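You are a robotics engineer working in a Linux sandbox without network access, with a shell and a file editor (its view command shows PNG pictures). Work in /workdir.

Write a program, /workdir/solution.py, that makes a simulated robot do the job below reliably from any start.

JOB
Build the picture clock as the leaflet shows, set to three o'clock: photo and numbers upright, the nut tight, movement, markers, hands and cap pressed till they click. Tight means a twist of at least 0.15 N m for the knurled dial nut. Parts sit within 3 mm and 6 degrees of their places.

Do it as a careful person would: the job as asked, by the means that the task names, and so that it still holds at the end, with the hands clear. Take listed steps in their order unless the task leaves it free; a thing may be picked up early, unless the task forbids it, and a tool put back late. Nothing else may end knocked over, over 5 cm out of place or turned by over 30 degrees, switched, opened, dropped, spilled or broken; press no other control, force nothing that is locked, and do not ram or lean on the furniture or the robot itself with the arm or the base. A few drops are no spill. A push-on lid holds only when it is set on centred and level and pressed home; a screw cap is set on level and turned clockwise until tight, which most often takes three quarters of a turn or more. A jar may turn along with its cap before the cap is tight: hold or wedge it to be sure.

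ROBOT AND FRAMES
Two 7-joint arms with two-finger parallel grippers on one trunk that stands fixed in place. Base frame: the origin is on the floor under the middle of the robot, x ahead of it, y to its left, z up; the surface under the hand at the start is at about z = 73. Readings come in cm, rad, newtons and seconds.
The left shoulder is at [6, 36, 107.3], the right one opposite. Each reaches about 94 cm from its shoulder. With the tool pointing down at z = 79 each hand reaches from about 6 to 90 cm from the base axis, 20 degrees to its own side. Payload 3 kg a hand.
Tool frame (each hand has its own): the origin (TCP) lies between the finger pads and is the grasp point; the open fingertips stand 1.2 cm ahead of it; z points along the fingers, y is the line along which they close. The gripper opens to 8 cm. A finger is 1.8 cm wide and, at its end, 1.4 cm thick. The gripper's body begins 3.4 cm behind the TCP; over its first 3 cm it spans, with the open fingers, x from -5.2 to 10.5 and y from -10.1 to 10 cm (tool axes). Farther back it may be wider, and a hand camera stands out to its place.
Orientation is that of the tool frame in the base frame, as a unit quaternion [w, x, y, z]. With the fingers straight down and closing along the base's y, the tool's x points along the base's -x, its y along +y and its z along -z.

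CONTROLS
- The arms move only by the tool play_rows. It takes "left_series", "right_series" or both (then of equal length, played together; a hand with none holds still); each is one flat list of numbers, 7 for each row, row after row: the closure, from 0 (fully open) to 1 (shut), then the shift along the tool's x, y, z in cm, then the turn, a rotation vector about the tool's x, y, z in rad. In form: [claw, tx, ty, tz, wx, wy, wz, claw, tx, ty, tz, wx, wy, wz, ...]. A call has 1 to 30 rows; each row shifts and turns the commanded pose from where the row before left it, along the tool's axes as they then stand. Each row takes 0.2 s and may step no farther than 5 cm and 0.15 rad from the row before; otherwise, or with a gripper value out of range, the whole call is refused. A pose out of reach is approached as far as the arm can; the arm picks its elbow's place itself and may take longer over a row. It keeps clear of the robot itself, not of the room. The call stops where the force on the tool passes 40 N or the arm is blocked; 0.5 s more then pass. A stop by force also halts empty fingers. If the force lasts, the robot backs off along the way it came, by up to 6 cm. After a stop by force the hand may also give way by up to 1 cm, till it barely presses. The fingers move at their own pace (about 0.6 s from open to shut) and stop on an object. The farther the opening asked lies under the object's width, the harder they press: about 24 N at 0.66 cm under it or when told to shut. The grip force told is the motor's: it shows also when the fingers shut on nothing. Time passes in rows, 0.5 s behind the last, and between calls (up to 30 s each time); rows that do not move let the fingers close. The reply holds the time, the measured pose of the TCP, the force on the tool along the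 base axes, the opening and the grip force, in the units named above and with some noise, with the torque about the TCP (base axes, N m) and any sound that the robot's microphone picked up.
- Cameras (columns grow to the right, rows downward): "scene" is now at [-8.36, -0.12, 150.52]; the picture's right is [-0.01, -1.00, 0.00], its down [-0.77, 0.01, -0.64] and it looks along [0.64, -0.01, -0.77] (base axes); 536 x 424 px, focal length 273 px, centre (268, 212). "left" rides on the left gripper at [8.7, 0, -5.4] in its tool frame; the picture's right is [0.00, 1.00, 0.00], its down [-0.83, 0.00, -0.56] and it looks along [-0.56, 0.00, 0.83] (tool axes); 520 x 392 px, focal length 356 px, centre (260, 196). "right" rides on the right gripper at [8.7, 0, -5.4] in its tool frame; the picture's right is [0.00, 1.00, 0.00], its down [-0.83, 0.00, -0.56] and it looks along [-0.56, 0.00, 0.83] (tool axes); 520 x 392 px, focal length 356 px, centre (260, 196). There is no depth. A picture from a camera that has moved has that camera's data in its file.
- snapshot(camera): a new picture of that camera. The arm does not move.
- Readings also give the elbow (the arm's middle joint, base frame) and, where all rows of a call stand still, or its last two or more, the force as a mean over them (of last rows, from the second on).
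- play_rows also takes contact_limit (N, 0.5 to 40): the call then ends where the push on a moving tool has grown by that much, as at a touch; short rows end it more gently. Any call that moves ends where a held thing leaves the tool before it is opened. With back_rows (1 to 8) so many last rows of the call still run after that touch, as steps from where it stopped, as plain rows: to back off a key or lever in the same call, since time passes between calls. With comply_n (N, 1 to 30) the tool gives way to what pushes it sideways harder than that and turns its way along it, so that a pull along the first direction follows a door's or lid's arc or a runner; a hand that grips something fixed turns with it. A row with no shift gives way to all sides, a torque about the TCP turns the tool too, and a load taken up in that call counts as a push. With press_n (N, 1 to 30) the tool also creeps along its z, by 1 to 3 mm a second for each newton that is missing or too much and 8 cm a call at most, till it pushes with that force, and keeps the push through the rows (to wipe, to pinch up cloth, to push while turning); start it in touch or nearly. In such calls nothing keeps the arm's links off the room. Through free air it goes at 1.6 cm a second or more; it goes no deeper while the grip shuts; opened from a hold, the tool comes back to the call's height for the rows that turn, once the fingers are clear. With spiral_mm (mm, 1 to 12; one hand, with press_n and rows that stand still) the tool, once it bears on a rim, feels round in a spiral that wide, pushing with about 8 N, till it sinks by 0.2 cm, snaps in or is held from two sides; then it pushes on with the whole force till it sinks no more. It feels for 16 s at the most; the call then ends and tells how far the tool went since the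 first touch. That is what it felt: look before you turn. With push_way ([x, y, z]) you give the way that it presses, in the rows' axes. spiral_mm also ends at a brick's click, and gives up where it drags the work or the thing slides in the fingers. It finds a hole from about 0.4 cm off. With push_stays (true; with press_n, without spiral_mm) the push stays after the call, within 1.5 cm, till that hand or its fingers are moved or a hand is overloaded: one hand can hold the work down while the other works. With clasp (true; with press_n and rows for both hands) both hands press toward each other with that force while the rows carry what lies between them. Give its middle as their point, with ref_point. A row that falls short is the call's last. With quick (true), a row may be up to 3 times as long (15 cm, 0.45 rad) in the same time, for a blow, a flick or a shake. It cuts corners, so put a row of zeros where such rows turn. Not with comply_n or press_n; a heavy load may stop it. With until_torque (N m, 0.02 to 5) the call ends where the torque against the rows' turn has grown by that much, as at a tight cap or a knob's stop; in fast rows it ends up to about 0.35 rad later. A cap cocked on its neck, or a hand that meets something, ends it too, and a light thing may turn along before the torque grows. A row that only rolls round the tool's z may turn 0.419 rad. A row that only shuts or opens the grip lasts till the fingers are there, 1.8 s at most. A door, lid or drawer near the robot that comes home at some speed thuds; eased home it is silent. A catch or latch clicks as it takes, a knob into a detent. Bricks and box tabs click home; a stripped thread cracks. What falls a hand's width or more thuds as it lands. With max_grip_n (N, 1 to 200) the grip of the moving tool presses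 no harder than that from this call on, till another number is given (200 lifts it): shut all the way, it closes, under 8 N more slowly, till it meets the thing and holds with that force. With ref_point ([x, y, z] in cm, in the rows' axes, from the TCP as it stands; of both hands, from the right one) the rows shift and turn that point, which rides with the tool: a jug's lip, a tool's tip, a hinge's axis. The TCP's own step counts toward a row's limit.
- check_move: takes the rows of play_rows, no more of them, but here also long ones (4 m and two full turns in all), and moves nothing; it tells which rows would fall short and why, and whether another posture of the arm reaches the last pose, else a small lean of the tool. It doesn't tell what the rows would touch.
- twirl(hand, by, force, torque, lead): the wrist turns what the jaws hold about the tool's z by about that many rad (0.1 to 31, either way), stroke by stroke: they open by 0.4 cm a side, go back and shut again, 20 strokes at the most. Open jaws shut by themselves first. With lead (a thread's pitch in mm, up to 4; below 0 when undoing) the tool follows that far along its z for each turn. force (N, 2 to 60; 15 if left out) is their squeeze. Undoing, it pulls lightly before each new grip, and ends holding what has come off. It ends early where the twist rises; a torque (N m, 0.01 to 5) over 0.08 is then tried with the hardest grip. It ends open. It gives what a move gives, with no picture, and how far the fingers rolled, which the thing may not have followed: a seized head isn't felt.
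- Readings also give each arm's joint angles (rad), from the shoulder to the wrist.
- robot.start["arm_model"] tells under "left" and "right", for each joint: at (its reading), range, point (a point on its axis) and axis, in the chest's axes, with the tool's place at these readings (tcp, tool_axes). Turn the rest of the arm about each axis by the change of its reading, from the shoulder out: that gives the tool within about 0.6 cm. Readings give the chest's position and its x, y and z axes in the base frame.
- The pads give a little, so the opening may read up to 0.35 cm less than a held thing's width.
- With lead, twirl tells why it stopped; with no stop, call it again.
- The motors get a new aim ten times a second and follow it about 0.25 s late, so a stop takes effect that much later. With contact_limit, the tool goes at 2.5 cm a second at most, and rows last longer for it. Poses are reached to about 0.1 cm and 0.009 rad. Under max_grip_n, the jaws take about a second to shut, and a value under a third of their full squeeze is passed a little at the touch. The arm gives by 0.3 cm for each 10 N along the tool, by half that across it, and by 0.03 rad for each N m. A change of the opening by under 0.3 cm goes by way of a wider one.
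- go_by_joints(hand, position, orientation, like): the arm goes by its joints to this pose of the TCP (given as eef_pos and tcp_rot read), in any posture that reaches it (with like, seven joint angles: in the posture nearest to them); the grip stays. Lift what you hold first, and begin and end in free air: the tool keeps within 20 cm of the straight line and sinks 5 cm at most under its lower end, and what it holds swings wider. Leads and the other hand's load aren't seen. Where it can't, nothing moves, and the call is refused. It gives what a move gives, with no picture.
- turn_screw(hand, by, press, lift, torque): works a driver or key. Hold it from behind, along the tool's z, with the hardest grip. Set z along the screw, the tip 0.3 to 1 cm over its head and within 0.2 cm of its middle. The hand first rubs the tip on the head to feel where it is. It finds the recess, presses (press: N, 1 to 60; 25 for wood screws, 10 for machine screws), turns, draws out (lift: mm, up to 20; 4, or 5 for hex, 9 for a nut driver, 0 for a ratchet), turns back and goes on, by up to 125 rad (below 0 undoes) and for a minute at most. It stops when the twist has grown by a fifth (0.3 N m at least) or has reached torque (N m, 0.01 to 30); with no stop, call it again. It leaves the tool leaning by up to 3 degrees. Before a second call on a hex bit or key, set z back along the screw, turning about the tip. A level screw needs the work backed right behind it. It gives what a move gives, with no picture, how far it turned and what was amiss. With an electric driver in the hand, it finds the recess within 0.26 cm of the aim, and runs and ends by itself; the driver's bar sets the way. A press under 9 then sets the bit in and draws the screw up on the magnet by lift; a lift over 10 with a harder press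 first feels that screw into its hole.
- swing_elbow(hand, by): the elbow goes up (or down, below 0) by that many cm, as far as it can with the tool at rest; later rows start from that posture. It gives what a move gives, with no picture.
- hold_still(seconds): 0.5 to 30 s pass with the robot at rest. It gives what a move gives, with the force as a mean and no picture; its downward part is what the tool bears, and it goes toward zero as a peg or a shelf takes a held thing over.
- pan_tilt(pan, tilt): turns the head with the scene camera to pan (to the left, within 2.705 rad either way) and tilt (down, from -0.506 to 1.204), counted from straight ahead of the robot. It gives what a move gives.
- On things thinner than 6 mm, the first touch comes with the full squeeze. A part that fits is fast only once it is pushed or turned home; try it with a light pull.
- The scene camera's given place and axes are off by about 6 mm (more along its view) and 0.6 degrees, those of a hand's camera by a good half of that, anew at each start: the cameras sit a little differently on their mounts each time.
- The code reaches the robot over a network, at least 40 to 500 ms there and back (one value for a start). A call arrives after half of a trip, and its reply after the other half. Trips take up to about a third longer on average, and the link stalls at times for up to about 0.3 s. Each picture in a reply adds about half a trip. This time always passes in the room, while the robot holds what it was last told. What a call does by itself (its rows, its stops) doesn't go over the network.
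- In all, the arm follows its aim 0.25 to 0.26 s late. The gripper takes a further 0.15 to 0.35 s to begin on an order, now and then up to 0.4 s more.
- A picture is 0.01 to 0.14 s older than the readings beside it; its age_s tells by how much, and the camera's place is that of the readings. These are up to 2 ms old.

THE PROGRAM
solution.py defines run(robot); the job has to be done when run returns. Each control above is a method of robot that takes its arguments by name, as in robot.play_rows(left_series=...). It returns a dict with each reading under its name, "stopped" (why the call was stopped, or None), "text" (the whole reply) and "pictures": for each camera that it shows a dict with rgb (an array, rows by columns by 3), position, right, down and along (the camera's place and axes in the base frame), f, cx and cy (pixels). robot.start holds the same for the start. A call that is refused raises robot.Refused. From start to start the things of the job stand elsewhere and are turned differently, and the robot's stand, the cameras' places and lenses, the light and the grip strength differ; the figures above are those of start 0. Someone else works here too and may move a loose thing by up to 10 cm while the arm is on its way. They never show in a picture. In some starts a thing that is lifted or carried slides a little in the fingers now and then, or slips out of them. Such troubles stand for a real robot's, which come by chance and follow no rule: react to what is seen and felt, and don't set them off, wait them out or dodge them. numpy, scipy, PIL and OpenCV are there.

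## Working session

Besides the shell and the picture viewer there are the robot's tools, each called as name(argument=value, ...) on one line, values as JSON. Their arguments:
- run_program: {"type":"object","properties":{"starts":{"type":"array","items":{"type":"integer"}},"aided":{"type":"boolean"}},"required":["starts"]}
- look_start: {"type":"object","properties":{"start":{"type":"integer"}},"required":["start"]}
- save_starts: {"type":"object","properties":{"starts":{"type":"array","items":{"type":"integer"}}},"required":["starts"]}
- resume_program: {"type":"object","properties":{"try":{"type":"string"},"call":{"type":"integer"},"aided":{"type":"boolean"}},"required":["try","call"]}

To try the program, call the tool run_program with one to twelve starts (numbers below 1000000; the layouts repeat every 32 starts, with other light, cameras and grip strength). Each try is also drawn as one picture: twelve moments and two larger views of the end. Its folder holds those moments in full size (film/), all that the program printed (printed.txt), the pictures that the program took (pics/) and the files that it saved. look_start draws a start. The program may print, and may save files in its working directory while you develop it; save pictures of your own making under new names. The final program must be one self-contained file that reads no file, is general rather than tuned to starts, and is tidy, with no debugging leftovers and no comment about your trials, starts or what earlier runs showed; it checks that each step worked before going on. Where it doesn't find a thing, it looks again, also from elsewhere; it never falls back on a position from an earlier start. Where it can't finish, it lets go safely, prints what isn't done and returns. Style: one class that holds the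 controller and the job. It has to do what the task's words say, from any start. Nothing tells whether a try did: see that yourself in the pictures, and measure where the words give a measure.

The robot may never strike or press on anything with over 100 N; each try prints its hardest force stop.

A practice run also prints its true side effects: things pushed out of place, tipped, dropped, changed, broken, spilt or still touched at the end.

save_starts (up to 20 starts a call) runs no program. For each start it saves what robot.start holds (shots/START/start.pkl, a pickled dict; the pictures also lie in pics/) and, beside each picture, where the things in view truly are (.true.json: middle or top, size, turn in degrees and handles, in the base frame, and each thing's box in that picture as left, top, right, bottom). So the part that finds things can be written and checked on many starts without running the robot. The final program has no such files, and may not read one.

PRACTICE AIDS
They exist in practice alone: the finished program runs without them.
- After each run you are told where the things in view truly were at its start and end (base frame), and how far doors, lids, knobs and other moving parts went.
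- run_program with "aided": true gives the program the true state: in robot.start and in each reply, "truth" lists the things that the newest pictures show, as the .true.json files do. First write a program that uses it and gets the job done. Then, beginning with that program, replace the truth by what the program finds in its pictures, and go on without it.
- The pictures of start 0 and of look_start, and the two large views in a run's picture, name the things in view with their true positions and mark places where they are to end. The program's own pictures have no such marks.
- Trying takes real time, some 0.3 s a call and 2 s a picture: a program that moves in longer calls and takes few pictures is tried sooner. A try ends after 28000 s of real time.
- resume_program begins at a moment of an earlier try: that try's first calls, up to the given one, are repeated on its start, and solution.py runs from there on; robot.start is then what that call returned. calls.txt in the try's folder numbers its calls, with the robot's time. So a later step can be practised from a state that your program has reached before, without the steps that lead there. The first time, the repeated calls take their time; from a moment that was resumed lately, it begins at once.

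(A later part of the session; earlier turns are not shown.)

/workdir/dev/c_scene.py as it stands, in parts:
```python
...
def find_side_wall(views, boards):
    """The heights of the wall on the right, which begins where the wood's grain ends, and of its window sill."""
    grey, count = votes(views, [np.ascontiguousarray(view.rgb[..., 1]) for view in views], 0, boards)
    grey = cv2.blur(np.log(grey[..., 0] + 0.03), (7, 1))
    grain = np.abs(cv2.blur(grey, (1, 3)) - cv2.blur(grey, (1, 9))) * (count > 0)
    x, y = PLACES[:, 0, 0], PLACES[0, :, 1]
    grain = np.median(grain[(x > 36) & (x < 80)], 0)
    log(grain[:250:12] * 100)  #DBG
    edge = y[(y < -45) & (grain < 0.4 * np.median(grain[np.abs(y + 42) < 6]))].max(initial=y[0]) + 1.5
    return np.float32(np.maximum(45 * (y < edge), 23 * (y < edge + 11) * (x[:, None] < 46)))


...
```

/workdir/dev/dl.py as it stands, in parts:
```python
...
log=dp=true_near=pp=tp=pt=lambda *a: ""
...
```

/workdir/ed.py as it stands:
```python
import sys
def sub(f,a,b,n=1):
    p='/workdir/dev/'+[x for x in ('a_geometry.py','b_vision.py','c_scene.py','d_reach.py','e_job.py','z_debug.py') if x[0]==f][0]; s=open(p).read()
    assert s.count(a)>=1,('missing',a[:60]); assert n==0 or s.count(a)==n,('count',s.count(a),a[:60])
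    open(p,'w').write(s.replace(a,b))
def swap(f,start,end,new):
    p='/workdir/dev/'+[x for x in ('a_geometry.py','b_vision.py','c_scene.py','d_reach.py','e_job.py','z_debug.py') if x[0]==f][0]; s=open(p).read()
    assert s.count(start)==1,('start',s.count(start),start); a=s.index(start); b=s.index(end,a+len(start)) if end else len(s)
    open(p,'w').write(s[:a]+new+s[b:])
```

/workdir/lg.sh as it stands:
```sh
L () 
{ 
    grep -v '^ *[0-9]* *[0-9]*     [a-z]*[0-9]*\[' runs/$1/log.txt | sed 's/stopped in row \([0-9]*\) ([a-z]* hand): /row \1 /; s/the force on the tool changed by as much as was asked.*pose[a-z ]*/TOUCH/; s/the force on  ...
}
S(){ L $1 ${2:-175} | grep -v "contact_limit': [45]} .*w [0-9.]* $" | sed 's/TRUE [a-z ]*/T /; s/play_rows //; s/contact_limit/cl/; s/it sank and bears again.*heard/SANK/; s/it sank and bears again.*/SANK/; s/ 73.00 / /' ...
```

View /workdir/v/a.png

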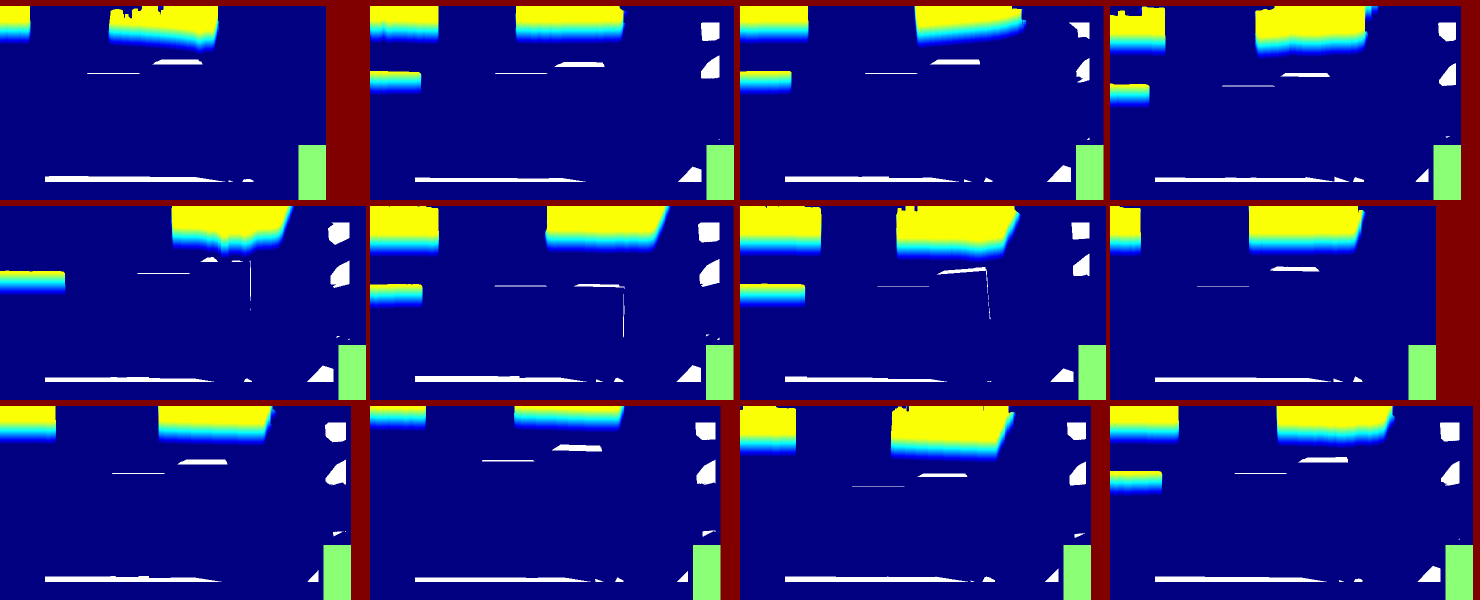

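```bash
cd /workdir; ls runs/019_start36 | head -20; sed -n '300,304p' runs/019_start36/calls.txt | cut -c1-400; . lg.sh; for s in 32 34 36 37 38 39; do echo == $s; grep -c . runs/019_start$s/log.txt; grep '!!' runs/019_start$s/log.txt | cut -c1-110 | awk '{$1="";$2="";print}' | sort | uniq -c | sort -rn | head -6; done
```

```text
calls.txt
ctx.pkl
film
film.png
log.txt
maps49.pkl
maps503.pkl
maps559.pkl
maps645.pkl
pics
printed.txt
solution.py
st
300 694.8 s play_rows
301 696.0 s play_rows
302 697.2 s play_rows
303 700.1 s play_rows
304 701.3 s play_rows
== 32
348
      9   !! Setback: the part has shifted too far in the fingers
      3   !! Setback: the part slipped out of the fingers
      1   !! Gave up on stud 1: it failed too often. Not done: stud 1, stud 2, stud 3, stud 4, stud 5, stud
== 34
167
      1   !! Setback: the arm was stopped: stopped in row 16 (right hand): the force on the tool passed its
      1   !! Gave up on tile 12: its part is not to be found within reach. Not done: tile 12, stud 1, stud 2
== 36
317
      1   !! Setback: the part is not where it was
      1   !! Setback: the part does not sit right
      1   !! Gave up on stud 7: its part is not to be found within reach. Not done: stud 7, stud 8, hour han
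== 37
65
     10   !! Setback: the arm was stopped: stopped in row 5 (right hand): the force on the tool passed its l
      5   !! Setback: the arm was stopped: stopped in row 2 (right hand): the force on the tool passed its l
      1   !! Gave up on movement: it failed too often. Not done: movement, photo, nut, tile 9, tile 6, tile
== 38
237
      9   !! Setback: the arm was stopped: stopped in row 9 (right hand): the force on the tool passed its l
      2   !! Setback: the arm was stopped: stopped in row 8 (right hand): the force on the tool passed its l
      2   !! Setback: the arm was stopped: stopped in row 5 (right hand): the force on the tool passed its l
      2   !! Setback: the arm was stopped: stopped in row 10 (right hand): the force on the tool passed its
      1   !! Setback: the arm was stopped: stopped in row 4 (right hand): the force on the tool passed its l
      1   !! Gave up on tile 12: its part is not to be found within reach. Not done: tile 12, stud 1, stud 2
== 39
425
     12   !! Setback: the case is not where it was
      4   !! Setback: the arm was stopped: stopped in row 9 (right hand): the force on the tool passed its l
      1   !! Setback: the part would not go into its seat
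      1   !! Setback: the part is not where it was
      1   !! Gave up on stud 1: it failed too often. Not done: stud 1, stud 2, stud 3, stud 4, stud 5, stud
```

```bash
cd /workdir; . lg.sh; S 019_start36 150 | sed -n '1,400p' | grep -v "^ *[0-9]* *[0-9]*  *firm" | awk '/STEP tile 9/,/STEP stud 3/' | head -120
```

```text
 144    409 STEP tile 9 real 354 cpu 54
 146    414   choose tile9[36.41 6.67 h-44.7 l0.0] m0.59 left final cost 0.0 open 3.8 [36.41 6.67 75.28 y-45 p-0] -> [63.00 5.01 78.08 y-89 p-0]
 150    421   inspect True tile9[36.44 6.67 h-44.0 l0.0] m0.58 d[ 0.02 -0.    0.  ] r[0.   0.   0.64] T [36.4, 6.7, 73.8] y-
 159    436   picked w 2.5
 161    440   hold d[-0.01 -0.05  0.01] r[-0.01 -0.47  0.27] agr 0.62->0.72 mid [62.96  4.98 81.46] [62.96 4.98 80.61 h-89.3 l0.3] T 
 161    440   case [63.13 -2.76 h-89.4 l0.0] d[0.06 0.03 0.  ] r[0. agr 0.76
 165    444   hold d[-0.18 -0.02  0.19] r[-0.05  0.88 -0.05] agr 0.67->0.85 mid [62.99  4.86 78.09] [62.98 4.87 77.24 h-89.3 l0.8] T 
 165    444   case [63.11 -2.77 h-89.4 l0.0] d[-0.02 -0.01  0.  ] r agr 0.73
 167    448     {'cl': 3} pos [63.11, 5.31, 78.82] F [-0.7, -0.7, 0.5] w 2.5 row 6 TOUCH
 168    454     {'press_n': 12, 'spiral_mm': 3} pos [63.0, 5.06, 78.05] F [1.7, -0.8, -0.1] w 2.5 row 3 SANK
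 168    454   home True [-7.57 -0.12 2.61 h0.2 l0.1] seat [-7.80 0.00 2.80 h0.0 l0.0]
 171    457   case [63.09 -2.73 h-89.2 l0.0] d[-0.02  0.04  0.  ] r agr 0.74
 171    457   verify d[-0.   -0.02 -0.12] r[ 0.46 -0.02 -0.4 ] 0.56 T [63.0, 5.0, 76.7] y-89.0 t0
 171    457 STEP tile 6 real 389 cpu 58
 172    457   choose tile6[38.25 12.74 h59.0 l0.0] m0.55 left final cost 0.2 open 3.8 [38.25 12.74 75.28 y-31 p-0] -> [55.29 -2.83 78.08 y-179 p
 176    465   inspect True tile6[38.27 12.71 h58.5 l0.0] m0.49 d[ 0.02 -0.03  0.  ] r[ 0.   0.  -0.5] T [38.3, 12.7, 73.8] y5
 185    479   picked w 2.48
 187    485   hold d[-0.13 -0.04  0.15] r[-0.43  0.71 -1.71] agr 0.49->0.79 mid [55.23 -2.84 81.44] [55.23 -2.85 80.59 h-87.3 l0.4] T 
 187    485   case [63.19 -2.73 h-89.3 l0.0] d[0.1 0.  0. ] r[ 0.   agr 0.90
 191    490   hold d[-0.05 -0.01  0.03] r[-0.02 -0.1   0.53] agr 0.78->0.82 mid [55.33 -2.82 78.22] [55.32 -2.81 77.37 h-89.4 l0.5] T 
 191    490   case [63.17 -2.73 h-89.3 l0.0] d[-0.02 -0.    0.  ] r agr 0.89
 194    495     {'cl': 3} pos [55.6, -2.82, 78.85] F [0.1, 0.4, 0.5] w 2.48 row 6 TOUCH
 195    500     {'press_n': 12, 'spiral_mm': 3} pos [55.51, -2.88, 78.09] F [-0.8, 1.2, 2.4] w 2.48 row 3 SANK
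 195    500   home True [-0.01 -7.92 2.63 h-0.1 l1.2] seat [0.00 -7.80 2.80 h0.0 l0.0]
 198    503   case [63.29 -2.72 h-89.3 l0.0] d[0.12 0.01 0.  ] r[0. agr 0.86
 198    503   verify d[-0.02  0.   -0.1 ] r[ 0.01 -0.17 -1.48] 0.71 T [55.4, -2.9, 76.7] y-90.0 t0
 198    503 STEP tile 3 real 425 cpu 61
 200    511   choose tile3[41.86 1.86 h0.4 l0.0] m0.56 right final cost 0.0 open 3.8 [41.86 1.86 75.28 y90 p-0] -> [63.39 -10.52 78.08 y1 p-0]
 204    518   inspect None tile3[41.89 1.85 h0.4 l0.0] m0.02 d[ 0.03 -0.01  0.  ] r[0.   0.   0.01] T [38.1, 9.5, 73.8] y0.
 204    518 !! Setback: the part is not where it was
 204    518 FREE
 205    521 STEP tile 3 real 435 cpu 63
 205    521   search [41.89  1.85 74.25]
 211    528     new ['tile3[38.09 9.47 h-0.4 l0.0] m0.56'] gone []
 212    528   choose tile3[38.09 9.47 h-0.4 l0.0] m0.56 right final cost 0.2 open 3.8 [38.09 9.47 75.28 y90 p-0] -> [63.39 -10.52 78.08 y1 p-0]
 216    539   inspect True tile3[38.08 9.48 h-0.3 l0.0] m0.63 d[-0.01  0.01  0.  ] r[0.   0.   0.06] T [38.1, 9.5, 73.8] y0
 225    553   picked w 2.5
 227    557   hold d[-0.19 -0.02  0.01] r[ 0.02 -0.24 -1.19] agr 0.29->0.80 mid [ 63.49 -10.22  81.66] [63.50 -10.22 80.81 h-87.9 l0.5] T 
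 227    557   case [63.16 -2.76 h-89.3 l0.0] d[-0.13 -0.03  0.  ] r agr 0.84
 231    562   hold d[0.01 0.   0.02] r[ 0.02  0.51 -0.08] agr 0.69->0.77 mid [ 63.26 -10.58  78.14] [63.25 -10.57 77.29 h-88.8 l0.7] T 
 231    562   case [63.18 -2.74 h-89.2 l0.0] d[0.02 0.01 0.  ] r[0. agr 0.72
 233    566     {'cl': 3} pos [63.13, -10.49, 78.72] F [1.8, -0.3, 0.1] w 2.5 row 6 TOUCH
 234    569     {'press_n': 12, 'spiral_mm': 3} pos [63.13, -10.58, 78.08] F [1.6, -0.2, 0.6] w 2.5 row 3 SANK
 234    569   home True [7.82 0.09 2.73 h-0.3 l0.9] seat [7.80 0.00 2.80 h0.0 l0.0]
 237    572   case [63.15 -2.73 h-89.5 l0.0] d[-0.03  0.02  0.  ] r agr 0.91
 237    572   verify d[ 0.01  0.   -0.03] r[-0.03  0.53 -0.87] 0.7 T [63.2, -10.6, 76.7] y-90.0 t0
 237    572 STEP tile 12 real 474 cpu 68
 238    572   choose tile12[46.95 18.58 h52.7 l0.0] m0.56 right final cost 0.7 open 3.8 [46.95 18.58 75.28 y143 p-0] -> [70.95 -2.66 78.08 y1 p-
 242    582   inspect True tile12[47.02 18.62 h53.0 l0.0] m0.70 d[0.07 0.04 0.  ] r[0.   0.   0.34] T [47.0, 18.6, 73.8] y
 251    597   picked w 2.48
 253    603   hold d[-0.14 -0.02  0.03] r[-0.01  0.11  0.07] agr 0.43->0.79 mid [71.1  -2.59 81.51] [71.10 -2.59 80.66 h-89.4 l0.3] T 
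 253    603   case [63.12 -2.74 h-89.5 l0.0] d[-0.03 -0.01  0.  ] r agr 0.95
 257    608   hold d[ 0.01 -0.02  0.02] r[-0.    0.17  0.74] agr 0.72->0.78 mid [70.96 -2.56 78.09] [70.96 -2.56 77.24 h-90.2 l0.1] T 
 257    608   case [63.10 -2.72 h-89.5 l0.0] d[-0.02  0.02  0.  ] r agr 0.89
 261    614     {'cl': 3} pos [70.75, -2.58, 78.85] F [2.3, 0.3, 1.2] w 2.48 row 6 TOUCH
 262    622     {'press_n': 12, 'spiral_mm': 3} pos [70.95, -2.36, 78.09] F [0.2, 0.8, -0.3] w 2.48 row 3 SANK
 262    622   home True [-0.24 7.94 2.76 h-0.1 l0.4] seat [0.00 7.80 2.80 h0.0 l0.0]
 265    625   case [63.11 -2.54 h-88.5 l0.0] d[0.01 0.18 0.  ] r[0. agr 0.97
 265    625   verify d[ 0.01 -0.   -0.01] r[-0.    0.57  0.19] 0.7 T [70.9, -2.4, 76.7] y-89.0 t0
 265    625 STEP stud 1 real 516 cpu 72
 267    634   choose stud[74.91 13.42 h-1.6 l0.0] m0.56 left final cost 0.7 open 2.8 [74.91 13.42 75.28 y-17 p-0] -> [58.82 -10.46 78.08 y-149 p
 271    641   inspect True stud[74.89 13.37 h-1.6 l0.0] m0.60 d[-0.01 -0.05  0.  ] r[0. 0. 0.] T [74.9, 13.4, 73.8] y165.0 t0
 280    655   picked w 1.44
 282    661   hold d[-0.26 -0.08  0.19] r[ 0.57 -1.61  0.44] agr 0.43->0.77 mid [ 58.77 -10.22  80.95] [58.75 -10.22 80.10 h-133.8 l1.7] T 
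 282    661   case [63.18 -2.51 h-88.5 l0.0] d[0.07 0.04 0.  ] r[ 0 agr 0.82
 286    666   hold d[-0.06 -0.01  0.03] r[ 0.   -0.03  0.02] agr 0.74->0.77 mid [ 58.92 -10.45  78.16] [58.92 -10.45 77.31 h-133.4 l0.2] T 
 286    666   case [63.20 -2.50 h-88.5 l0.0] d[0.02 0.01 0.  ] r[0. agr 0.88
 290    672     {'cl': 3} pos [58.98, -10.29, 78.89] F [-0.3, -0.3, 0.3] w 1.44 row 6 TOUCH
 291    676     {'press_n': 12, 'spiral_mm': 3} pos [58.75, -10.46, 78.09] F [0.1, -0.3, -0.4] w 1.44 row 3 SANK
 291    676   home True [7.90 -4.91 2.51 h-45.6 l0.4] seat [7.80 -4.50 2.80 h0.0 l0.0]
 294    680   case [63.21 -2.43 h-88.8 l0.0] d[0.   0.07 0.  ] r[ 0 agr 0.85
 294    680   verify d[-0.   -0.   -0.06] r[ 0.03 -0.08  0.14] 0.64 T [58.8, -10.4, 76.7] y33.0 t0
 294    680 STEP stud 2 real 561 cpu 77
 295    680   choose stud[74.84 18.29 h-3.0 l0.0] m0.58 left final cost 0.8 open 2.8 [74.64 18.30 75.28 y-3 p-0] -> [67.70 -10.04 78.08 y-29 p-0
 299    692   inspect True stud[74.83 18.24 h-3.0 l0.0] m0.58 d[-0.01 -0.05  0.  ] r[0. 0. 0.] T [74.8, 18.3, 73.8] y-142.0 t
 306    704   picked w 1.41
 308    708   hold d[-0.13 -0.07  0.22] r[ 0.65  0.87 -2.17] agr 0.27->0.73 mid [ 68.31 -10.01  81.23] [68.30 -10.01 80.38 h-26.4 l0.9] T 
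 308    708   case [63.11 -2.56 h-88.7 l0.0] d[-0.1  -0.13  0.  ] r agr 0.88
 312    713   hold d[-0.07 -0.01  0.03] r[-0.01 -0.06  0.17] agr 0.63->0.67 mid [ 67.89 -10.36  78.15] [67.90 -10.36 77.30 h-28.9 l0.5] T 
 312    713   case [63.12 -2.53 h-88.7 l0.0] d[0.01 0.03 0.  ] r[ 0 agr 0.90
 316    719     {'cl': 3} pos [67.47, -9.96, 78.81] F [0.3, -0.3, -0.7] w 1.41 row 6 TOUCH
 317    725     {'press_n': 12, 'spiral_mm': 3} pos [67.76, -9.75, 78.07] F [1.3, 0.3, -0.2] w 1.45 row 3 SANK
 317    725   home True [7.62 4.84 2.60 h60.0 l0.3] seat [7.80 4.50 2.80 h0.0 l0.0]
 320    728   case [63.15 -2.25 h-87.7 l0.0] d[0.03 0.28 0.  ] r[0. agr 0.88
 320    728   verify d[ 0.   -0.   -0.06] r[0.01 0.07 3.84] 0.57 T [67.9, -9.8, 76.7] y-174.0 t0
 320    728 STEP stud 3 real 607 cpu 82
```

```bash
cd /workdir; . lg.sh; S 019_start39 190 | awk '/STEP stud 1/,/END/' | head -42; echo; S 019_start32 190 | awk '/STEP stud 1/,/END/' | head -36
```

```text
 457    918 STEP stud 1 real 666 cpu 80
 458    918   choose stud[47.95 -15.91 h3.1 l0.0] m0.63 right final cost 0.1 open 2.8 [47.95 -15.91 75.28 y18 p-0] -> [73.35 -23.90 78.08 y-2 p-0]
 462    928   inspect True stud[47.98 -15.91 h3.1 l0.0] m0.63 d[0.03 0.   0.  ] r[0. 0. 0.] T [47.9, -15.9, 73.8] y146.0 t0
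 471    944   picked w 1.48
 473    948   firm 0.61 slid 0.73 d[-0.3  -0.02  0.17] r[ 0.54 -3.47  1.92]
 473    948   hold d[-0.3  -0.02  0.17] r[ 0.54 -3.47  1.92] agr 0.53->0.73 mid [ 73.83 -23.82  81.  ] [73.89 -23.83 80.15 h-18.7 l3.7] T [73.5, -23.8, 81.2] y126.0 t0
 473    948   case [69.16 -15.97 h-91.9 l0.0] d[ 0.04 -0.01  0.  ] r agr 0.82
 477    953   firm 0.66 slid 0.71 d[-0.12 -0.01  0.11] r[-0.3   1.54 -0.76]
 477    953   hold d[-0.06 -0.01  0.01] r[-0.02  0.05  0.  ] agr 0.63->0.66 mid [ 73.4  -23.85  78.19] [73.40 -23.85 77.34 h-16.7 l0.1] T [73.0, -23.8, 78.4] y128.0 t4
 477    953   case [69.14 -15.98 h-91.9 l0.0] d[-0.02 -0.01  0.  ] r agr 0.94
 481    960     {'cl': 3} pos [73.14, -23.93, 78.82] F [0.2, 0.9, 1.2] w 1.48 row 6 TOUCH
 482    972     {'press_n': 12, 'spiral_mm': 3} pos [73.76, -24.1, 78.19] F [1.3, -0.4, 1.7] w 1.49 row 3 SANK
 483    973     {'cl': 3} pos [73.77, -24.09, 78.18] F [-0.1, -0.4, 1.2] w 1.49 row 3 TOUCH
 484    976     {'cl': 12} pos [73.81, -24.12, 78.17] F [0.8, -0.4, 0.7] w 1.49 row 10 TOUCH
 485    994     {'press_n': 12, 'spiral_mm': 3} pos [73.95, -23.73, 78.03] F [-4.2, -1.8, 8.8] w 1.49 
 486    995     {'cl': 3} pos [73.98, -23.61, 78.07] F [0.4, 0.7, 0.6] w 1.49 row 2 TOUCH
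 487    998     {'cl': 12} pos [74.05, -23.67, 78.05] F [1.1, -0.1, 0.9] w 1.49 row 9 TOUCH
 488   1015     {'press_n': 12, 'spiral_mm': 3} pos [73.89, -24.05, 77.9] F [1.4, 3.0, 7.2] w 1.48 
 489   1017     {'cl': 3} pos [73.87, -24.04, 77.9] F [-1.3, -0.1, 0.8] w 1.48 row 2 TOUCH
 490   1020     {'cl': 12} pos [73.88, -24.04, 77.88] F [-0.5, 0.0, 0.7] w 1.48 row 10 TOUCH
 491   1037     {'press_n': 12, 'spiral_mm': 3} pos [74.1, -23.66, 77.9] F [-4.2, 3.3, 8.4] w 1.48 
 491   1037   home False [7.53 5.39 2.46 h73.8 l0.4] seat [7.80 4.50 2.80 h0.0 l0.0]
 493   1038   firm 0.38 slid 0.5 d[ 0.04  0.02 -0.01] r[-0.76 18.27  2.52]
 493   1038   hold d[-0.09  0.   -0.01] r[-0.01  0.   -0.01] agr 0.26->0.38 mid [ 74.51 -23.82  77.63] [74.51 -23.82 76.78 h-18.0 l0.4] T [73.5, -23.8, 78.6] y101.0 t71
 493   1038   case [68.92 -15.83 h-91.2 l0.0] d[-0.21  0.15  0.  ] r agr 0.68
 497   1046     {'cl': 3} pos [72.77, -23.73, 78.02] F [1.0, -0.1, 0.1] w 1.48 row 9 TOUCH
 498   1049     {'cl': 12} pos [72.89, -23.71, 78.0] F [0.0, -0.1, 1.3] w 1.48 row 10 TOUCH
 499   1067     {'press_n': 12, 'spiral_mm': 3} pos [73.21, -23.78, 77.91] F [0.5, 4.3, 5.4] w 1.48 
 500   1068     {'cl': 3} pos [73.18, -23.8, 77.91] F [0.1, 0.4, 0.5] w 1.48 row 2 TOUCH
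 501   1071     {'cl': 12} pos [73.23, -23.79, 77.92] F [-1.3, -0.5, 1.0] w 1.48 row 9 TOUCH
 502   1088     {'press_n': 12, 'spiral_mm': 3} pos [73.32, -24.18, 77.88] F [5.8, 1.1, 5.1] w 1.46 
 503   1090     {'cl': 3} pos [73.23, -24.18, 77.88] F [3.8, 0.8, 6.2] w 1.46 
 504   1092     {'cl': 12} pos [73.15, -24.16, 77.9] F [0.3, 0.6, 1.4] w 1.46 row 7 TOUCH
 505   1110     {'press_n': 12, 'spiral_mm': 3} pos [73.53, -23.98, 77.88] F [-1.6, 5.5, 7.4] w 1.46 
 506   1111     {'cl': 3} pos [73.54, -23.98, 77.89] F [-1.7, 4.5, 8.6] w 1.46 
 507   1114     {'cl': 12} pos [73.52, -24.03, 77.88] F [-4.1, 1.2, 3.5] w 1.46 row 10 TOUCH
 508   1131     {'press_n': 12, 'spiral_mm': 3} pos [73.66, -23.63, 77.86] F [-5.6, 0.0, 8.7] w 1.46 
 508   1131   home False [7.71 5.20 2.43 h73.9 l0.9] seat [7.80 4.50 2.80 h0.0 l0.0]
 510   1133   firm 0.42 slid 0.55 d[-0.65 -0.03  0.02] r[  0.24 -15.89   1.48]
 510   1133   hold d[-0.65 -0.03  0.02] r[  0.24 -15.89   1.48] agr 0.25->0.55 mid [ 74.46 -23.64  77.69] [74.71 -23.64 76.88 h-18.8 l16.8] T [73.1, -23.6, 78.9] y95.0 t83
 510   1133   case [68.97 -15.90 h-91.7 l0.0] d[ 0.05 -0.07  0.  ] r agr 0.24
 514   1141     {'cl': 3} pos [73.02, -23.83, 78.44] F [0.4, 0.0, -0.4] w 1.46 row 9 TOUCH

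 318    730 STEP stud 1 real 595 cpu 77
 319    730   choose stud[71.59 10.41 h2.2 l0.0] m0.53 left final cost 1.1 open 2.8 [71.30 10.68 75.28 y-43 p-0] -> [62.94 -11.59 78.08 y-36 p-0]
 323    740   inspect True stud[71.59 10.37 h2.2 l0.0] m0.67 d[ 0.   -0.04  0.  ] r[0. 0. 0.] T [71.6, 10.5, 73.8] y77.0 t0
 332    753   picked w 1.44
 333    757     {} pos [62.85, -11.64, 82.78] F [0.4, 0.8, 0.0] w 0.0 row 14 the held thing left the tool; the commanded pose is now the measured one
 333    757 !! Setback: the part slipped out of the fingers
 333    757 FREE
 334    758 STEP stud 1 real 614 cpu 80
 334    758   search [ 62.85 -11.64  82.78]
 340    766     new ['cap[63.28 -11.77 77.40 h79.5 l90.0] m0.40'] gone []
 340    766   search [71.31 10.63 77.83]
 346    778     new [] gone []
 347    778   choose stud[75.30 11.09 h4.1 l0.0] m0.53 left final cost 3.4 open 2.8 [75.15 11.22 75.28 y-41 p-0] -> [63.29 -11.63 78.08 y-96 p-0]
 351    790   inspect False stud[76.27 10.22 73.34 h138.5 l63.0] m0.70 d[ 0.98 -0.87  0.34] r[-74.16  25.12 117.71] T [75.3, 11.2, 73.8] y-85.0 t0
 352    792 STEP stud 1 real 642 cpu 89
 353    792   choose stud[36.19 15.73 h-0.4 l0.0] m0.55 left final cost 1.7 open 2.8 [36.19 15.73 75.28 y-30 p-0] -> [63.27 -11.83 78.08 y-111 p-0]
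 357    802   inspect True stud[36.25 15.70 h-0.4 l0.0] m0.65 d[ 0.05 -0.02  0.  ] r[0. 0. 0.] T [36.2, 15.8, 73.8] y-91.0 t0
 364    813   picked w 1.47
 366    818   firm 0.64 slid 0.79 d[-0.16 -0.01  0.18] r[ 0.07 -2.38 -0.41]
 366    818   hold d[-0.16 -0.01  0.18] r[ 0.07 -2.38 -0.41] agr 0.36->0.79 mid [ 63.24 -11.85  81.25] [63.22 -11.88 80.40 h-79.9 l2.3] T [63.3, -11.6, 81.4] y-170.0 t0
 366    818   case [66.42 -3.45 h99.3 l0.0] d[-0.03 -0.05  0.  ] r agr 0.89
 366    818 !! Setback: the part has shifted too far in the fingers
 366    818 FREE
 367    820   lay [43.20 -5.40 h-80.3 l0.0]
 369    823   firm 0.7 slid 0.77 d[-0.11 -0.01  0.12] r[0.15 0.8  0.43]
 369    823   hold d[-0.01 -0.    0.01] r[0.02 0.01 0.07] agr 0.69->0.70 mid [43.24 -5.6  76.32] [43.23 -5.60 75.47 h-80.1 l0.3] T [43.3, -5.3, 76.5] y-170.0 t2
 373    830     {'cl': 2} pos [43.25, -5.3, 75.34] F [-0.2, -0.6, 0.1] w 1.47 row 10 TOUCH
 376    834 STEP stud 1 real 675 cpu 93
 378    841   choose stud[43.19 -5.46 h-80.7 l0.0] m0.65 right final cost 1.3 open 2.8 [43.19 -5.46 75.28 y39 p-0] -> [63.25 -11.87 78.08 y69 p-0]
 382    848   inspect False stud[44.18 -4.29 73.34 h-133.3 l63.0] m0.61 d[1.   1.17 0.34] r[ 62.26 -19.04 -47.11] T [43.2, -5.2, 73.8] y-171.0 t0
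 383    850 STEP stud 1 real 687 cpu 96
 385    856   choose stud[42.77 19.46 h0.7 l0.0] m0.54 left final cost 1.7 open 2.8 [42.77 19.46 75.28 y-14 p-0] -> [63.25 -11.87 78.08 y-111 p-0]
 389    863   inspect True stud[42.80 19.46 h0.7 l0.0] m0.63 d[ 0.03 -0.01  0.  ] r[0. 0. 0.] T [42.7, 19.6, 73.8] y0.0 t0
 398    876   picked w 1.48
 400    880   firm 0.71 slid 0.78 d[-0.22 -0.01  0.12] r[ 0.12 -1.89  0.08]
 400    880   hold d[-0.08 -0.01  0.03] r[-0.03 -0.04  0.06] agr 0.60->0.71 mid [ 63.28 -11.89  81.6 ] [63.28 -11.89 80.75 h-95.6 l0.4] T [63.3, -11.7, 81.6] y-97.0 t0
```

```bash
cd /workdir; cat dev/q16.py; timeout 500 python dev/q16.py 019_start32 019_start34 019_start36 019_start38 019_start39 2>&1 | cut -c1-170 | tail -70
```

```text
exec(open('/workdir/dev/dl.py').read())
ims=[]; L=[]
def log(*a): L.append(a)
def dp(a,b): return f'd{(b[:3,3]-a[:3,3]).round(2)} r{np.degrees(turn_between(a,b)).round()}'
np.set_printoptions(precision=2)
for run in sys.argv[1:]:
    T={}
    for l in open(glob.glob(f'/workdir/runs/{run}*/log.txt')[0]):
        m=re.match(r' *(\d+) .* hold .*TRUE .*\[(.*)\] y(\S+) t(\d+)',l)
        if m: T[int(m[1])]=(np.array(eval(m[2])),float(m[3]),int(m[4]))
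    C=contexts(run)
    for i,c in enumerate(C):
        if c['n'] in T and C[i-1]['stage']=='inspect':
            b=builder(c); v=view_of(run,c); k=b.held.part.kind; m=SHAPES[k]; t=T[c['n']]
            if k in('movement','photo'): continue
            e=lambda: (t[0]-carry(v.tool@b.held.pose,m.middle))@v.tool[:3,:3]
            e0=e(); b.check_hold(v); p=v.tool@b.held.pose
            print(run[-2:],c['n'],k,c['hand'][0],'nominal',e0,'est',e(),f'tilt {np.degrees(lean(p)):.0f}/{t[2]}', f'dyaw {wrap(np.degrees(heading(p))-t[1],90):.1f}' if k not in ROUND else '',*L[-1][1:])
            if t[2]>2: ims.append(label(show(v,[(k,p)],3,400,.6),c['n']))
if ims: sheet(ims,4)
32 115 nut r nominal [-0.01  0.05  0.04] est [ 0.04  0.11 -0.13] tilt 1/0  0.67 slid 0.8 d[-0.04 -0.05  0.17] r[-0.  0. -0.]
32 160 tile l nominal [-0.15 -0.1  -0.06] est [-0.05 -0.08 -0.06] tilt 0/0 dyaw -0.3 0.88 slid 0.89 d[-0.17 -0.   -0.42] r[ -0. -18.  -0.]
32 184 tile r nominal [-0.04  0.04 -0.1 ] est [ 0.06  0.09 -0.14] tilt 0/1 dyaw -0.2 0.83 slid 0.85 d[-0.18 -0.05  0.1 ] r[ 0. -0. -1.]
32 233 tile r nominal [-0.12  0.06 -0.13] est [ 0.1   0.1  -0.13] tilt 0/0 dyaw 0.7 0.83 slid 0.83 d[-0.32 -0.05  0.07] r[ 1. -0.  0.]
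32 259 tile l nominal [ 0.13  0.08 -0.01] est [ 0.06  0.08 -0.02] tilt 0/0 dyaw 0.3 0.82 slid 0.81 d[ 0.03 -0.01  0.04] r[ 0.  0. -0.]
32 283 tile l nominal [ 0.12  0.02 -0.01] est [ 0.14  0.03 -0.05] tilt 0/1 dyaw 0.4 0.8 slid 0.83 d[-0.14 -0.02  0.12] r[-0. -1. -1.]
32 306 tile l nominal [0.1  0.01 0.01] est [0.03 0.02 0.01] tilt 0/0 dyaw 0.7 0.83 slid 0.87 d[-0.02 -0.02  0.08] r[-0.  1. -0.]
32 366 stud l nominal [ 0.12 -0.03  0.02] est [ 0.02 -0.03  0.04] tilt 0/0  0.81 slid 0.8 d[ 0.12 -0.   -0.03] r[-0.  0. -1.]
32 400 stud l nominal [ 0.1  -0.06  0.  ] est [ 0.14 -0.05  0.02] tilt 0/0  0.8 slid 0.82 d[ 0.06 -0.01 -0.09] r[-0.  0.  0.]
32 459 stud l nominal [ 0.15 -0.07 -0.  ] est [ 0.07 -0.07  0.01] tilt 0/0  0.8 slid 0.8 d[ 0.08 -0.   -0.02] r[-0.  0. -0.]
32 485 stud l nominal [ 0.16 -0.08 -0.01] est [ 0.1  -0.07  0.01] tilt 0/0  0.8 slid 0.81 d[ 0.08 -0.   -0.03] r[-0.  0. -1.]
32 519 stud l nominal [ 0.13 -0.03  0.01] est [ 0.13 -0.02  0.01] tilt 0/0  0.81 slid 0.82 d[ 0.02 -0.   -0.02] r[-0.  0.  0.]
32 545 stud r nominal [ 0.05  0.08 -0.06] est [ 0.1   0.12 -0.1 ] tilt 0/0  0.68 slid 0.71 d[-0.11 -0.04  0.08] r[ 0. -1.  0.]
32 569 stud r nominal [ 0.03  0.01 -0.03] est [ 0.11  0.06 -0.07] tilt 0/0  0.7 slid 0.74 d[-0.15 -0.05  0.09] r[ 0. -1.  0.]
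32 592 stud r nominal [ 0.01  0.   -0.04] est [ 0.1   0.07 -0.08] tilt 0/0  0.73 slid 0.75 d[-0.15 -0.06  0.09] r[ 0. -0.  0.]
34 155 nut r nominal [-0.11  0.   -0.11] est [-0.03  0.   -0.08] tilt 0/0  0.81 slid 0.84 d[-0.22 -0.01  0.07] r[-0. -2. -0.]
34 195 tile l nominal [-0.15  0.04  0.02] est [-0.06  0.08 -0.01] tilt 0/0 dyaw 0.6 0.84 slid 0.83 d[-0.08 -0.04  0.03] r[0. 0. 0.]
34 217 tile l nominal [ 0.01 -0.03 -0.01] est [-0.08  0.02 -0.  ] tilt 0/1 dyaw 0.1 0.89 slid 0.89 d[ 0.03 -0.04  0.04] r[-0. -0. -0.]
34 241 tile l nominal [ 0.15  0.   -0.01] est [ 0.06  0.05 -0.03] tilt 1/1 dyaw -0.6 0.86 slid 0.85 d[ 0.04 -0.04  0.06] r[-0.  0.  0.]
34 267 tile r nominal [-0.23  0.08 -0.07] est [ 0.03  0.08 -0.07] tilt 0/1 dyaw -0.2 0.87 slid 0.9 d[-0.35  0.01  0.05] r[-0. -1. -1.]
36 122 nut r nominal [-0.03 -0.   -0.01] est [0.03 0.03 0.  ] tilt 0/0  0.73 slid 0.75 d[ 0.01 -0.04 -0.06] r[ 0.  0. -0.]
36 161 tile l nominal [ 0.01 -0.11 -0.04] est [-0.01 -0.04 -0.07] tilt 1/1 dyaw -0.2 0.87 slid 0.89 d[-0.1  -0.06  0.12] r[0. 0. 0.]
36 187 tile l nominal [-0.07  0.02  0.08] est [-0.06  0.07  0.04] tilt 0/1 dyaw -0.5 0.83 slid 0.83 d[-0.05 -0.04  0.07] r[ 0. -0. -1.]
36 227 tile r nominal [-0.09 -0.1  -0.15] est [ 0.04 -0.07 -0.13] tilt 0/1 dyaw 1.3 0.8 slid 0.82 d[-0.04 -0.03 -0.09] r[ 0.  0. -1.]
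36 253 tile r nominal [-0.04 -0.03 -0.07] est [ 0.06 -0.02 -0.07] tilt 0/1 dyaw -0.8 0.91 slid 0.92 d[-0.06 -0.02 -0.03] r[-0. -0.  0.]
36 282 stud l nominal [ 0.02 -0.05  0.02] est [0.06 0.02 0.  ] tilt 0/1  0.79 slid 0.81 d[-0.04 -0.08  0.01] r[ 1. -1.  1.]
36 308 stud l nominal [ 0.1  -0.07  0.03] est [0.02 0.   0.01] tilt 0/0  0.8 slid 0.82 d[-0.01 -0.07  0.09] r[ 0. -0. -1.]
36 342 stud l nominal [-0.07  0.01  0.06] est [-0.03  0.08  0.03] tilt 0/1  0.79 slid 0.84 d[-0.11 -0.06  0.11] r[-0.  1. -0.]
36 370 stud l nominal [0.04 0.01 0.  ] est [-0.02  0.08  0.01] tilt 0/0  0.78 slid 0.78 d[-0.01 -0.07  0.03] r[ 0. -0. -0.]
36 395 stud l nominal [-0.01  0.02 -0.01] est [-0.11  0.04  0.01] tilt 0/1  0.71 slid 0.7 d[ 0.09 -0.02 -0.01] r[-0.  0. -1.]
36 434 stud l nominal [ 0.05 -0.06  0.06] est [-0.03  0.01  0.07] tilt 0/0  0.76 slid 0.73 d[ 0.02 -0.07  0.04] r[0. 1. 0.]
36 576 stud l nominal [-0.04 -0.04  0.04] est [-0.06  0.01  0.04] tilt 0/0  0.71 slid 0.73 d[-0.04 -0.05  0.08] r[0. 1. 1.]
38 378 nut r nominal [-0.01  0.02 -0.04] est [-0.04  0.04 -0.02] tilt 0/0  0.76 slid 0.77 d[ 0.03 -0.02 -0.03] r[ 0. -0.  1.]
38 419 tile l nominal [ 0.05 -0.01  0.06] est [ 0.04 -0.01  0.08] tilt 0/0 dyaw 0.5 0.84 slid 0.84 d[ 0.01 -0.01 -0.02] r[ 0. -0.  0.]
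38 447 tile r nominal [-0.18  0.04 -0.05] est [ 0.06  0.05 -0.05] tilt 0/1 dyaw 0.5 0.9 slid 0.9 d[-0.29 -0.    0.03] r[-0. -0.  0.]
38 473 tile r nominal [ 0.1  -0.02 -0.04] est [ 0.17 -0.01 -0.05] tilt 0/0 dyaw 0.5 0.85 slid 0.85 d[-0.03 -0.   -0.02] r[-0. -0.  1.]
39 298 nut r nominal [ 0.03  0.08 -0.04] est [ 0.05  0.1  -0.02] tilt 1/0  0.83 slid 0.82 d[-0.   -0.02 -0.04] r[-0. -1. -0.]
39 340 tile r nominal [-0.07 -0.03 -0.06] est [ 0.15 -0.02 -0.06] tilt 0/1 dyaw 0.1 0.89 slid 0.9 d[-0.3  -0.02  0.05] r[ 0. -0. -1.]
39 366 tile r nominal [-0.08  0.09 -0.04] est [ 0.06  0.1  -0.03] tilt 0/0 dyaw 0.6 0.86 slid 0.85 d[-0.08 -0.01 -0.04] r[-0.  1. -0.]
39 394 tile l nominal [ 0.13  0.05 -0.08] est [ 0.19  0.06 -0.05] tilt 0/0 dyaw -0.0 0.84 slid 0.92 d[ 0.12  0.01 -0.13] r[0. 1. 0.]
39 418 tile r nominal [ 0.07  0.04 -0.13] est [ 0.21  0.03 -0.11] tilt 0/4 dyaw 3.8 0.77 slid 0.78 d[-0.29  0.11 -0.09] r[-1. -6. -5.]
39 445 tile r nominal [ 0.   -0.06 -0.01] est [ 0.13 -0.05 -0.  ] tilt 0/0 dyaw 0.3 0.85 slid 0.87 d[-0.24 -0.02  0.06] r[-0. -0.  0.]
39 473 stud r nominal [ 0.08 -0.   -0.04] est [ 0.12  0.01 -0.04] tilt 0/0  0.83 slid 0.83 d[-0.02 -0.01 -0.01] r[ 0.  1. -0.]
39 561 stud r nominal [ 0.14 -0.02  0.  ] est [ 0.17 -0.    0.01] tilt 0/0  0.82 slid 0.83 d[-0.01 -0.02 -0.02] r[ 0.  1. -0.]
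39 587 stud r nominal [ 0.07  0.01 -0.04] est [ 0.07  0.03 -0.02] tilt 0/0  0.84 slid 0.84 d[ 0.01 -0.01 -0.02] r[-0.  0.  0.]
39 613 stud r nominal [ 0.09 -0.03 -0.08] est [ 0.18 -0.01 -0.09] tilt 1/1  0.84 slid 0.84 d[-0.03 -0.02 -0.02] r[ 0.  1. -0.]
39 639 stud r nominal [ 0.14  0.04 -0.09] est [ 0.2   0.07 -0.08] tilt 0/0  0.84 slid 0.85 d[-0.05 -0.02 -0.02] r[-0.  1. -1.]
39 663 stud r nominal [ 0.11  0.05 -0.06] est [ 0.19  0.09 -0.07] tilt 0/1  0.82 slid 0.81 d[-0.04 -0.04 -0.02] r[ 0.  0. -0.]
39 689 stud r nominal [ 0.13 -0.06 -0.06] est [ 0.18 -0.03 -0.04] tilt 0/1  0.83 slid 0.84 d[-0.01 -0.03 -0.03] r[ 0.  0. -0.]
39 715 stud r nominal [ 0.13 -0.01 -0.06] est [ 0.2   0.02 -0.05] tilt 0/0  0.83 slid 0.83 d[-0.01 -0.02 -0.05] r[-0.  0.  0.]
39 739 stud r nominal [ 0.09  0.04 -0.1 ] est [ 0.14  0.06 -0.1 ] tilt 0/0  0.84 slid 0.84 d[-0.04 -0.02 -0.01] r[-0.  1.  1.]
39 765 stud r nominal [ 0.13  0.04 -0.08] est [ 0.21  0.07 -0.07] tilt 0/1  0.84 slid 0.85 d[-0.04 -0.04 -0.04] r[ 0.  0. -1.]
39 791 stud r nominal [ 0.08  0.01 -0.08] est [ 0.16  0.03 -0.06] tilt 0/0  0.83 slid 0.83 d[-0.05 -0.02 -0.03] r[ 0.  0. -0.]
39 817 stud r nominal [ 0.13 -0.05 -0.07] est [ 0.18 -0.03 -0.06] tilt 0/0  0.84 slid 0.84 d[-0.01 -0.02 -0.03] r[0. 0. 0.]
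39 843 stud r nominal [ 0.08  0.03 -0.04] est [ 0.14  0.07 -0.06] tilt 0/2  0.83 slid 0.83 d[-0.03 -0.05 -0.  ] r[ 0.  1. -0.]
```

```bash
cd /workdir; cat dev/q10.py; cat dev/q11.py; python - <<'E'
from ed import *
sub('c',"    log(grain[:250:12] * 100)  #DBG\n","")
E
```

```text
exec(open('/workdir/dev/dl.py').read())
np.set_printoptions(legacy='1.25')
ims=[]
for s in list(map(int,sys.argv[1:])) or STARTS:
    V,T,cams,case,rack=boards(s); t0=time.time()
    b=ClockBuilder(Bag(start={})); b.case,b.rack=case,rack; b.steps=leaflet_steps(case); f=f'/workdir/v/st{s}.pkl'
    if os.path.exists(f): b.walls,b.obstacles,b.loose=pickle.load(open(f,'rb'))
    else:
        b.walls=find_walls(V,b.boards()); b.take_stock(V,relief(b.boards()[:1])==0); b.obstacles=find_obstacles(V,b.boards(),b.loose,b.walls)
        pickle.dump((b.walls,b.obstacles,b.loose),open(f,'wb'))
    del V
    ims.append(heat(b.heights(),0,14)); o=[]; t1=time.time()
    for st in b.steps:
        C=b.candidates(st)
        if not C or C[0].kind!=st.kind: o.append(st.name+':none'); b.fitted.append(st); continue
        p=C[0]; txt=st.name[:3]+st.name[-2:].strip()+':'
        for k in range(4):
            M=b.moves(p,st)
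            if not M: txt+='FAIL'; break
            m=M[0]; g=p.pose@m.hold; e=m.end@m.hold
            pit=lambda t: round(np.degrees(np.arcsin(t[2,0])))
            txt+=f"{m.hand[0]}{m.cost:.1f}"+(f"({pit(g)},{pit(e)})" if pit(g) or pit(e) else '')+('' if m.final else f'>{round(np.degrees(lean(m.end)))}>')
            if m.final: break
            p.pose=m.end if lean(m.end)<.01 else resting(p.kind,0 if lean(m.end)<.3 else QUARTER if lean(m.end)>1.3 else 1.1 if p.kind=='stud' else .85,heading(m.end),m.end[:2,3],TABLE); p.layings+=1
            if upright(p): p.number=st.number
        o.append(txt); b.forget(p); b.fitted.append(st)
    print(s,round(t1-t0),round(time.time()-t1),*o,flush=True)
sheet(ims,2,'a' if sys.argv[1]=='42' else 'b')
exec(open('/workdir/dev/dl.py').read())
np.set_printoptions(legacy='1.25',precision=2)
ims=[]
for s in [49,54,58,56]:
    case,rack,_=pickle.load(open(f'/workdir/v/b{s}.pkl','rb'))
    b=ClockBuilder(Bag(start={})); b.case,b.rack=case,rack; b.steps=leaflet_steps(case); b.walls,b.obstacles,b.loose=pickle.load(open(f'/workdir/v/st{s}.pkl','rb'))
    for p in b.loose:
        room=b.room(p); w=HANDLING[p.kind].width+.5
        if any(pickups(p,h,w,room) for h in SIDES): continue
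        G=np.array([t for g in grasps(p) for t,_ in g]); best=[]
        for h in SIDES:
            a=posture(h,G); f=intrusion(room.fingers,G,finger_points(w))[:,0]; bd=intrusion(room.body,G,BODY)[:,0]; wr=intrusion(room.body,G,WRIST,a.wrist)[:,0]
            v=np.c_[.7-a.slack,a.twist-2.55,f,bd,wr]
            for k in np.argsort(np.maximum(v,0).sum(1))[:1]: best.append((np.maximum(v[k],0).sum(),h,round(a.yaw[k],2),round(np.arcsin(G[k,2,0]),2),v[k]))
        print(s,p.kind,hub_of(p),round(np.degrees(lean(p.pose))),round(heading(p.pose),2),'best slack,twist,finger,body,wrist',min(best)[1:])
        H=b.heights(); c=map_pixels(hub_of(p)); im=cv2.getRectSubPix(H,(120,120),tuple(map(float,c))); im=cv2.resize(heat(im**.5,0,3.5),None,fx=3,fy=3,interpolation=0); cv2.circle(im,(180,180),2,(255,255,255),-1); ims.append(im)
sheet(ims,4)
```

```bash
cd /workdir; cat runs/019_start*/log.txt | grep -o "case \[.*agr [0-9.]*" | awk '{print $NF}' | sort -n | awk '{a[NR]=$1} END{print NR; for(i=1;i<=40;i++) printf "%s ",a[i]; print "", a[int(NR/2)]}'; for s in 32 34 36 38 39; do awk '/STEP movement/,/STEP nut/' runs/019_start$s/log.txt | grep -E "hold|case|verify" | sed 's/.*\(hold\|case\|verify\).*\(agr [0-9.>-]*\).*/\1 \2/' | cut -c1-70 | tr '\n' ';'; echo; done; grep -h "verify" runs/019_start*/log.txt | awk -F']' '{print $3}' | awk '{print $1}' | sort -n | head -20 | tr '\n' ' '
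```

```text
146
0.09 0.09 0.09 0.09 0.10 0.10 0.10 0.10 0.11 0.11 0.11 0.12 0.24 0.41 0.44 0.44 0.47 0.50 0.51 0.52 0.53 0.55 0.56 0.56 0.58 0.61 0.62 0.63 0.63 0.64 0.66 0.66 0.66 0.66 0.67 0.67 0.67 0.67 0.67 0.68  0.78
hold agr 0.55->0.84;case agr 0.63;hold agr 0.82->0.84;case agr 0.72;case agr 0.75;  74    134   verify d[-0.01 -0.01  0.06] r[-0.06  0.07  0.16] 0.72 TR;hold agr 0.43->0.79;case agr 0.44;hold agr 0.78->0.79;case agr 0.41;case agr 0.64; 101    196   verify d[-0.    0.   -0.08] r[1.42 0.56 0.43] 0.71 TRUE ;
  89     88   case [67.94 -3.03 73.00 h-90.0 l0.0] rack [65.95 22.47 7;hold agr 0.49->0.87;case agr 0.83;hold agr 0.84->0.85;case agr 0.79;case agr 0.78; 115    152   verify d[ 0.01 -0.    0.06] r[ 0.03 -0.12 -0.12] 0.74 TR;hold agr 0.39->0.53;case agr 0.44;hold agr 0.50->0.57;case agr 0.53;case agr 0.74; 141    192   verify d[ 0.01  0.03 -0.14] r[ 1.7  -0.35 -0.52] 0.73 TR;
hold agr 0.50->0.75;case agr 0.84;hold agr 0.72->0.75;case agr 0.90;case agr 0.92;  77    138   verify d[ 0.05 -0.    0.1 ] r[-0.18  0.33 -0.17] 0.8 TRU;hold agr 0.56->0.74;case agr 0.51;hold agr 0.72->0.72;case agr 0.50;case agr 0.92; 106    191   verify d[-0.    0.02 -0.  ] r[ 0.18 -0.16 -0.02] 0.83 TR;
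 314    428   case [65.14 -13.47 73.00 h-91.1 l0.0] rack [61.05 12.50 ;hold agr 0.53->0.81;case agr 0.77;hold agr 0.80->0.81;case agr 0.87;case agr 0.90; 339    503   verify d[-0.    0.03  0.08] r[ 0.18 -0.06 -0.02] 0.76 TR;hold agr 0.31->0.65;case agr 0.52;hold agr 0.59->0.61;case agr 0.47;case agr 0.80; 364    568   verify d[ 0.03 -0.06  0.05] r[-0.05 -0.11  0.  ] 0.81 TR;
 225    319   case [69.08 -15.71 73.00 h-92.3 l0.0] rack [66.04 12.51 ;hold agr 0.53->0.80;case agr 0.76;hold agr 0.76->0.80;case agr 0.89;case agr 0.93; 253    395   verify d[ 0.   -0.01  0.11] r[0.16 0.14 0.1 ] 0.74 TRUE ;hold agr 0.64->0.75;case agr 0.56;hold agr 0.74->0.78;case agr 0.58;case agr 0.94; 282    454   verify d[-0.01  0.   -0.15] r[-0.22 -0.36  0.03] 0.8 TRU;
0.23 0.5 0.56 0.56 0.57 0.58 0.6 0.63 0.64 0.64 0.67 0.69 0.69 0.69 0.7 0.7 0.7 0.71 0.71 0.72 
```

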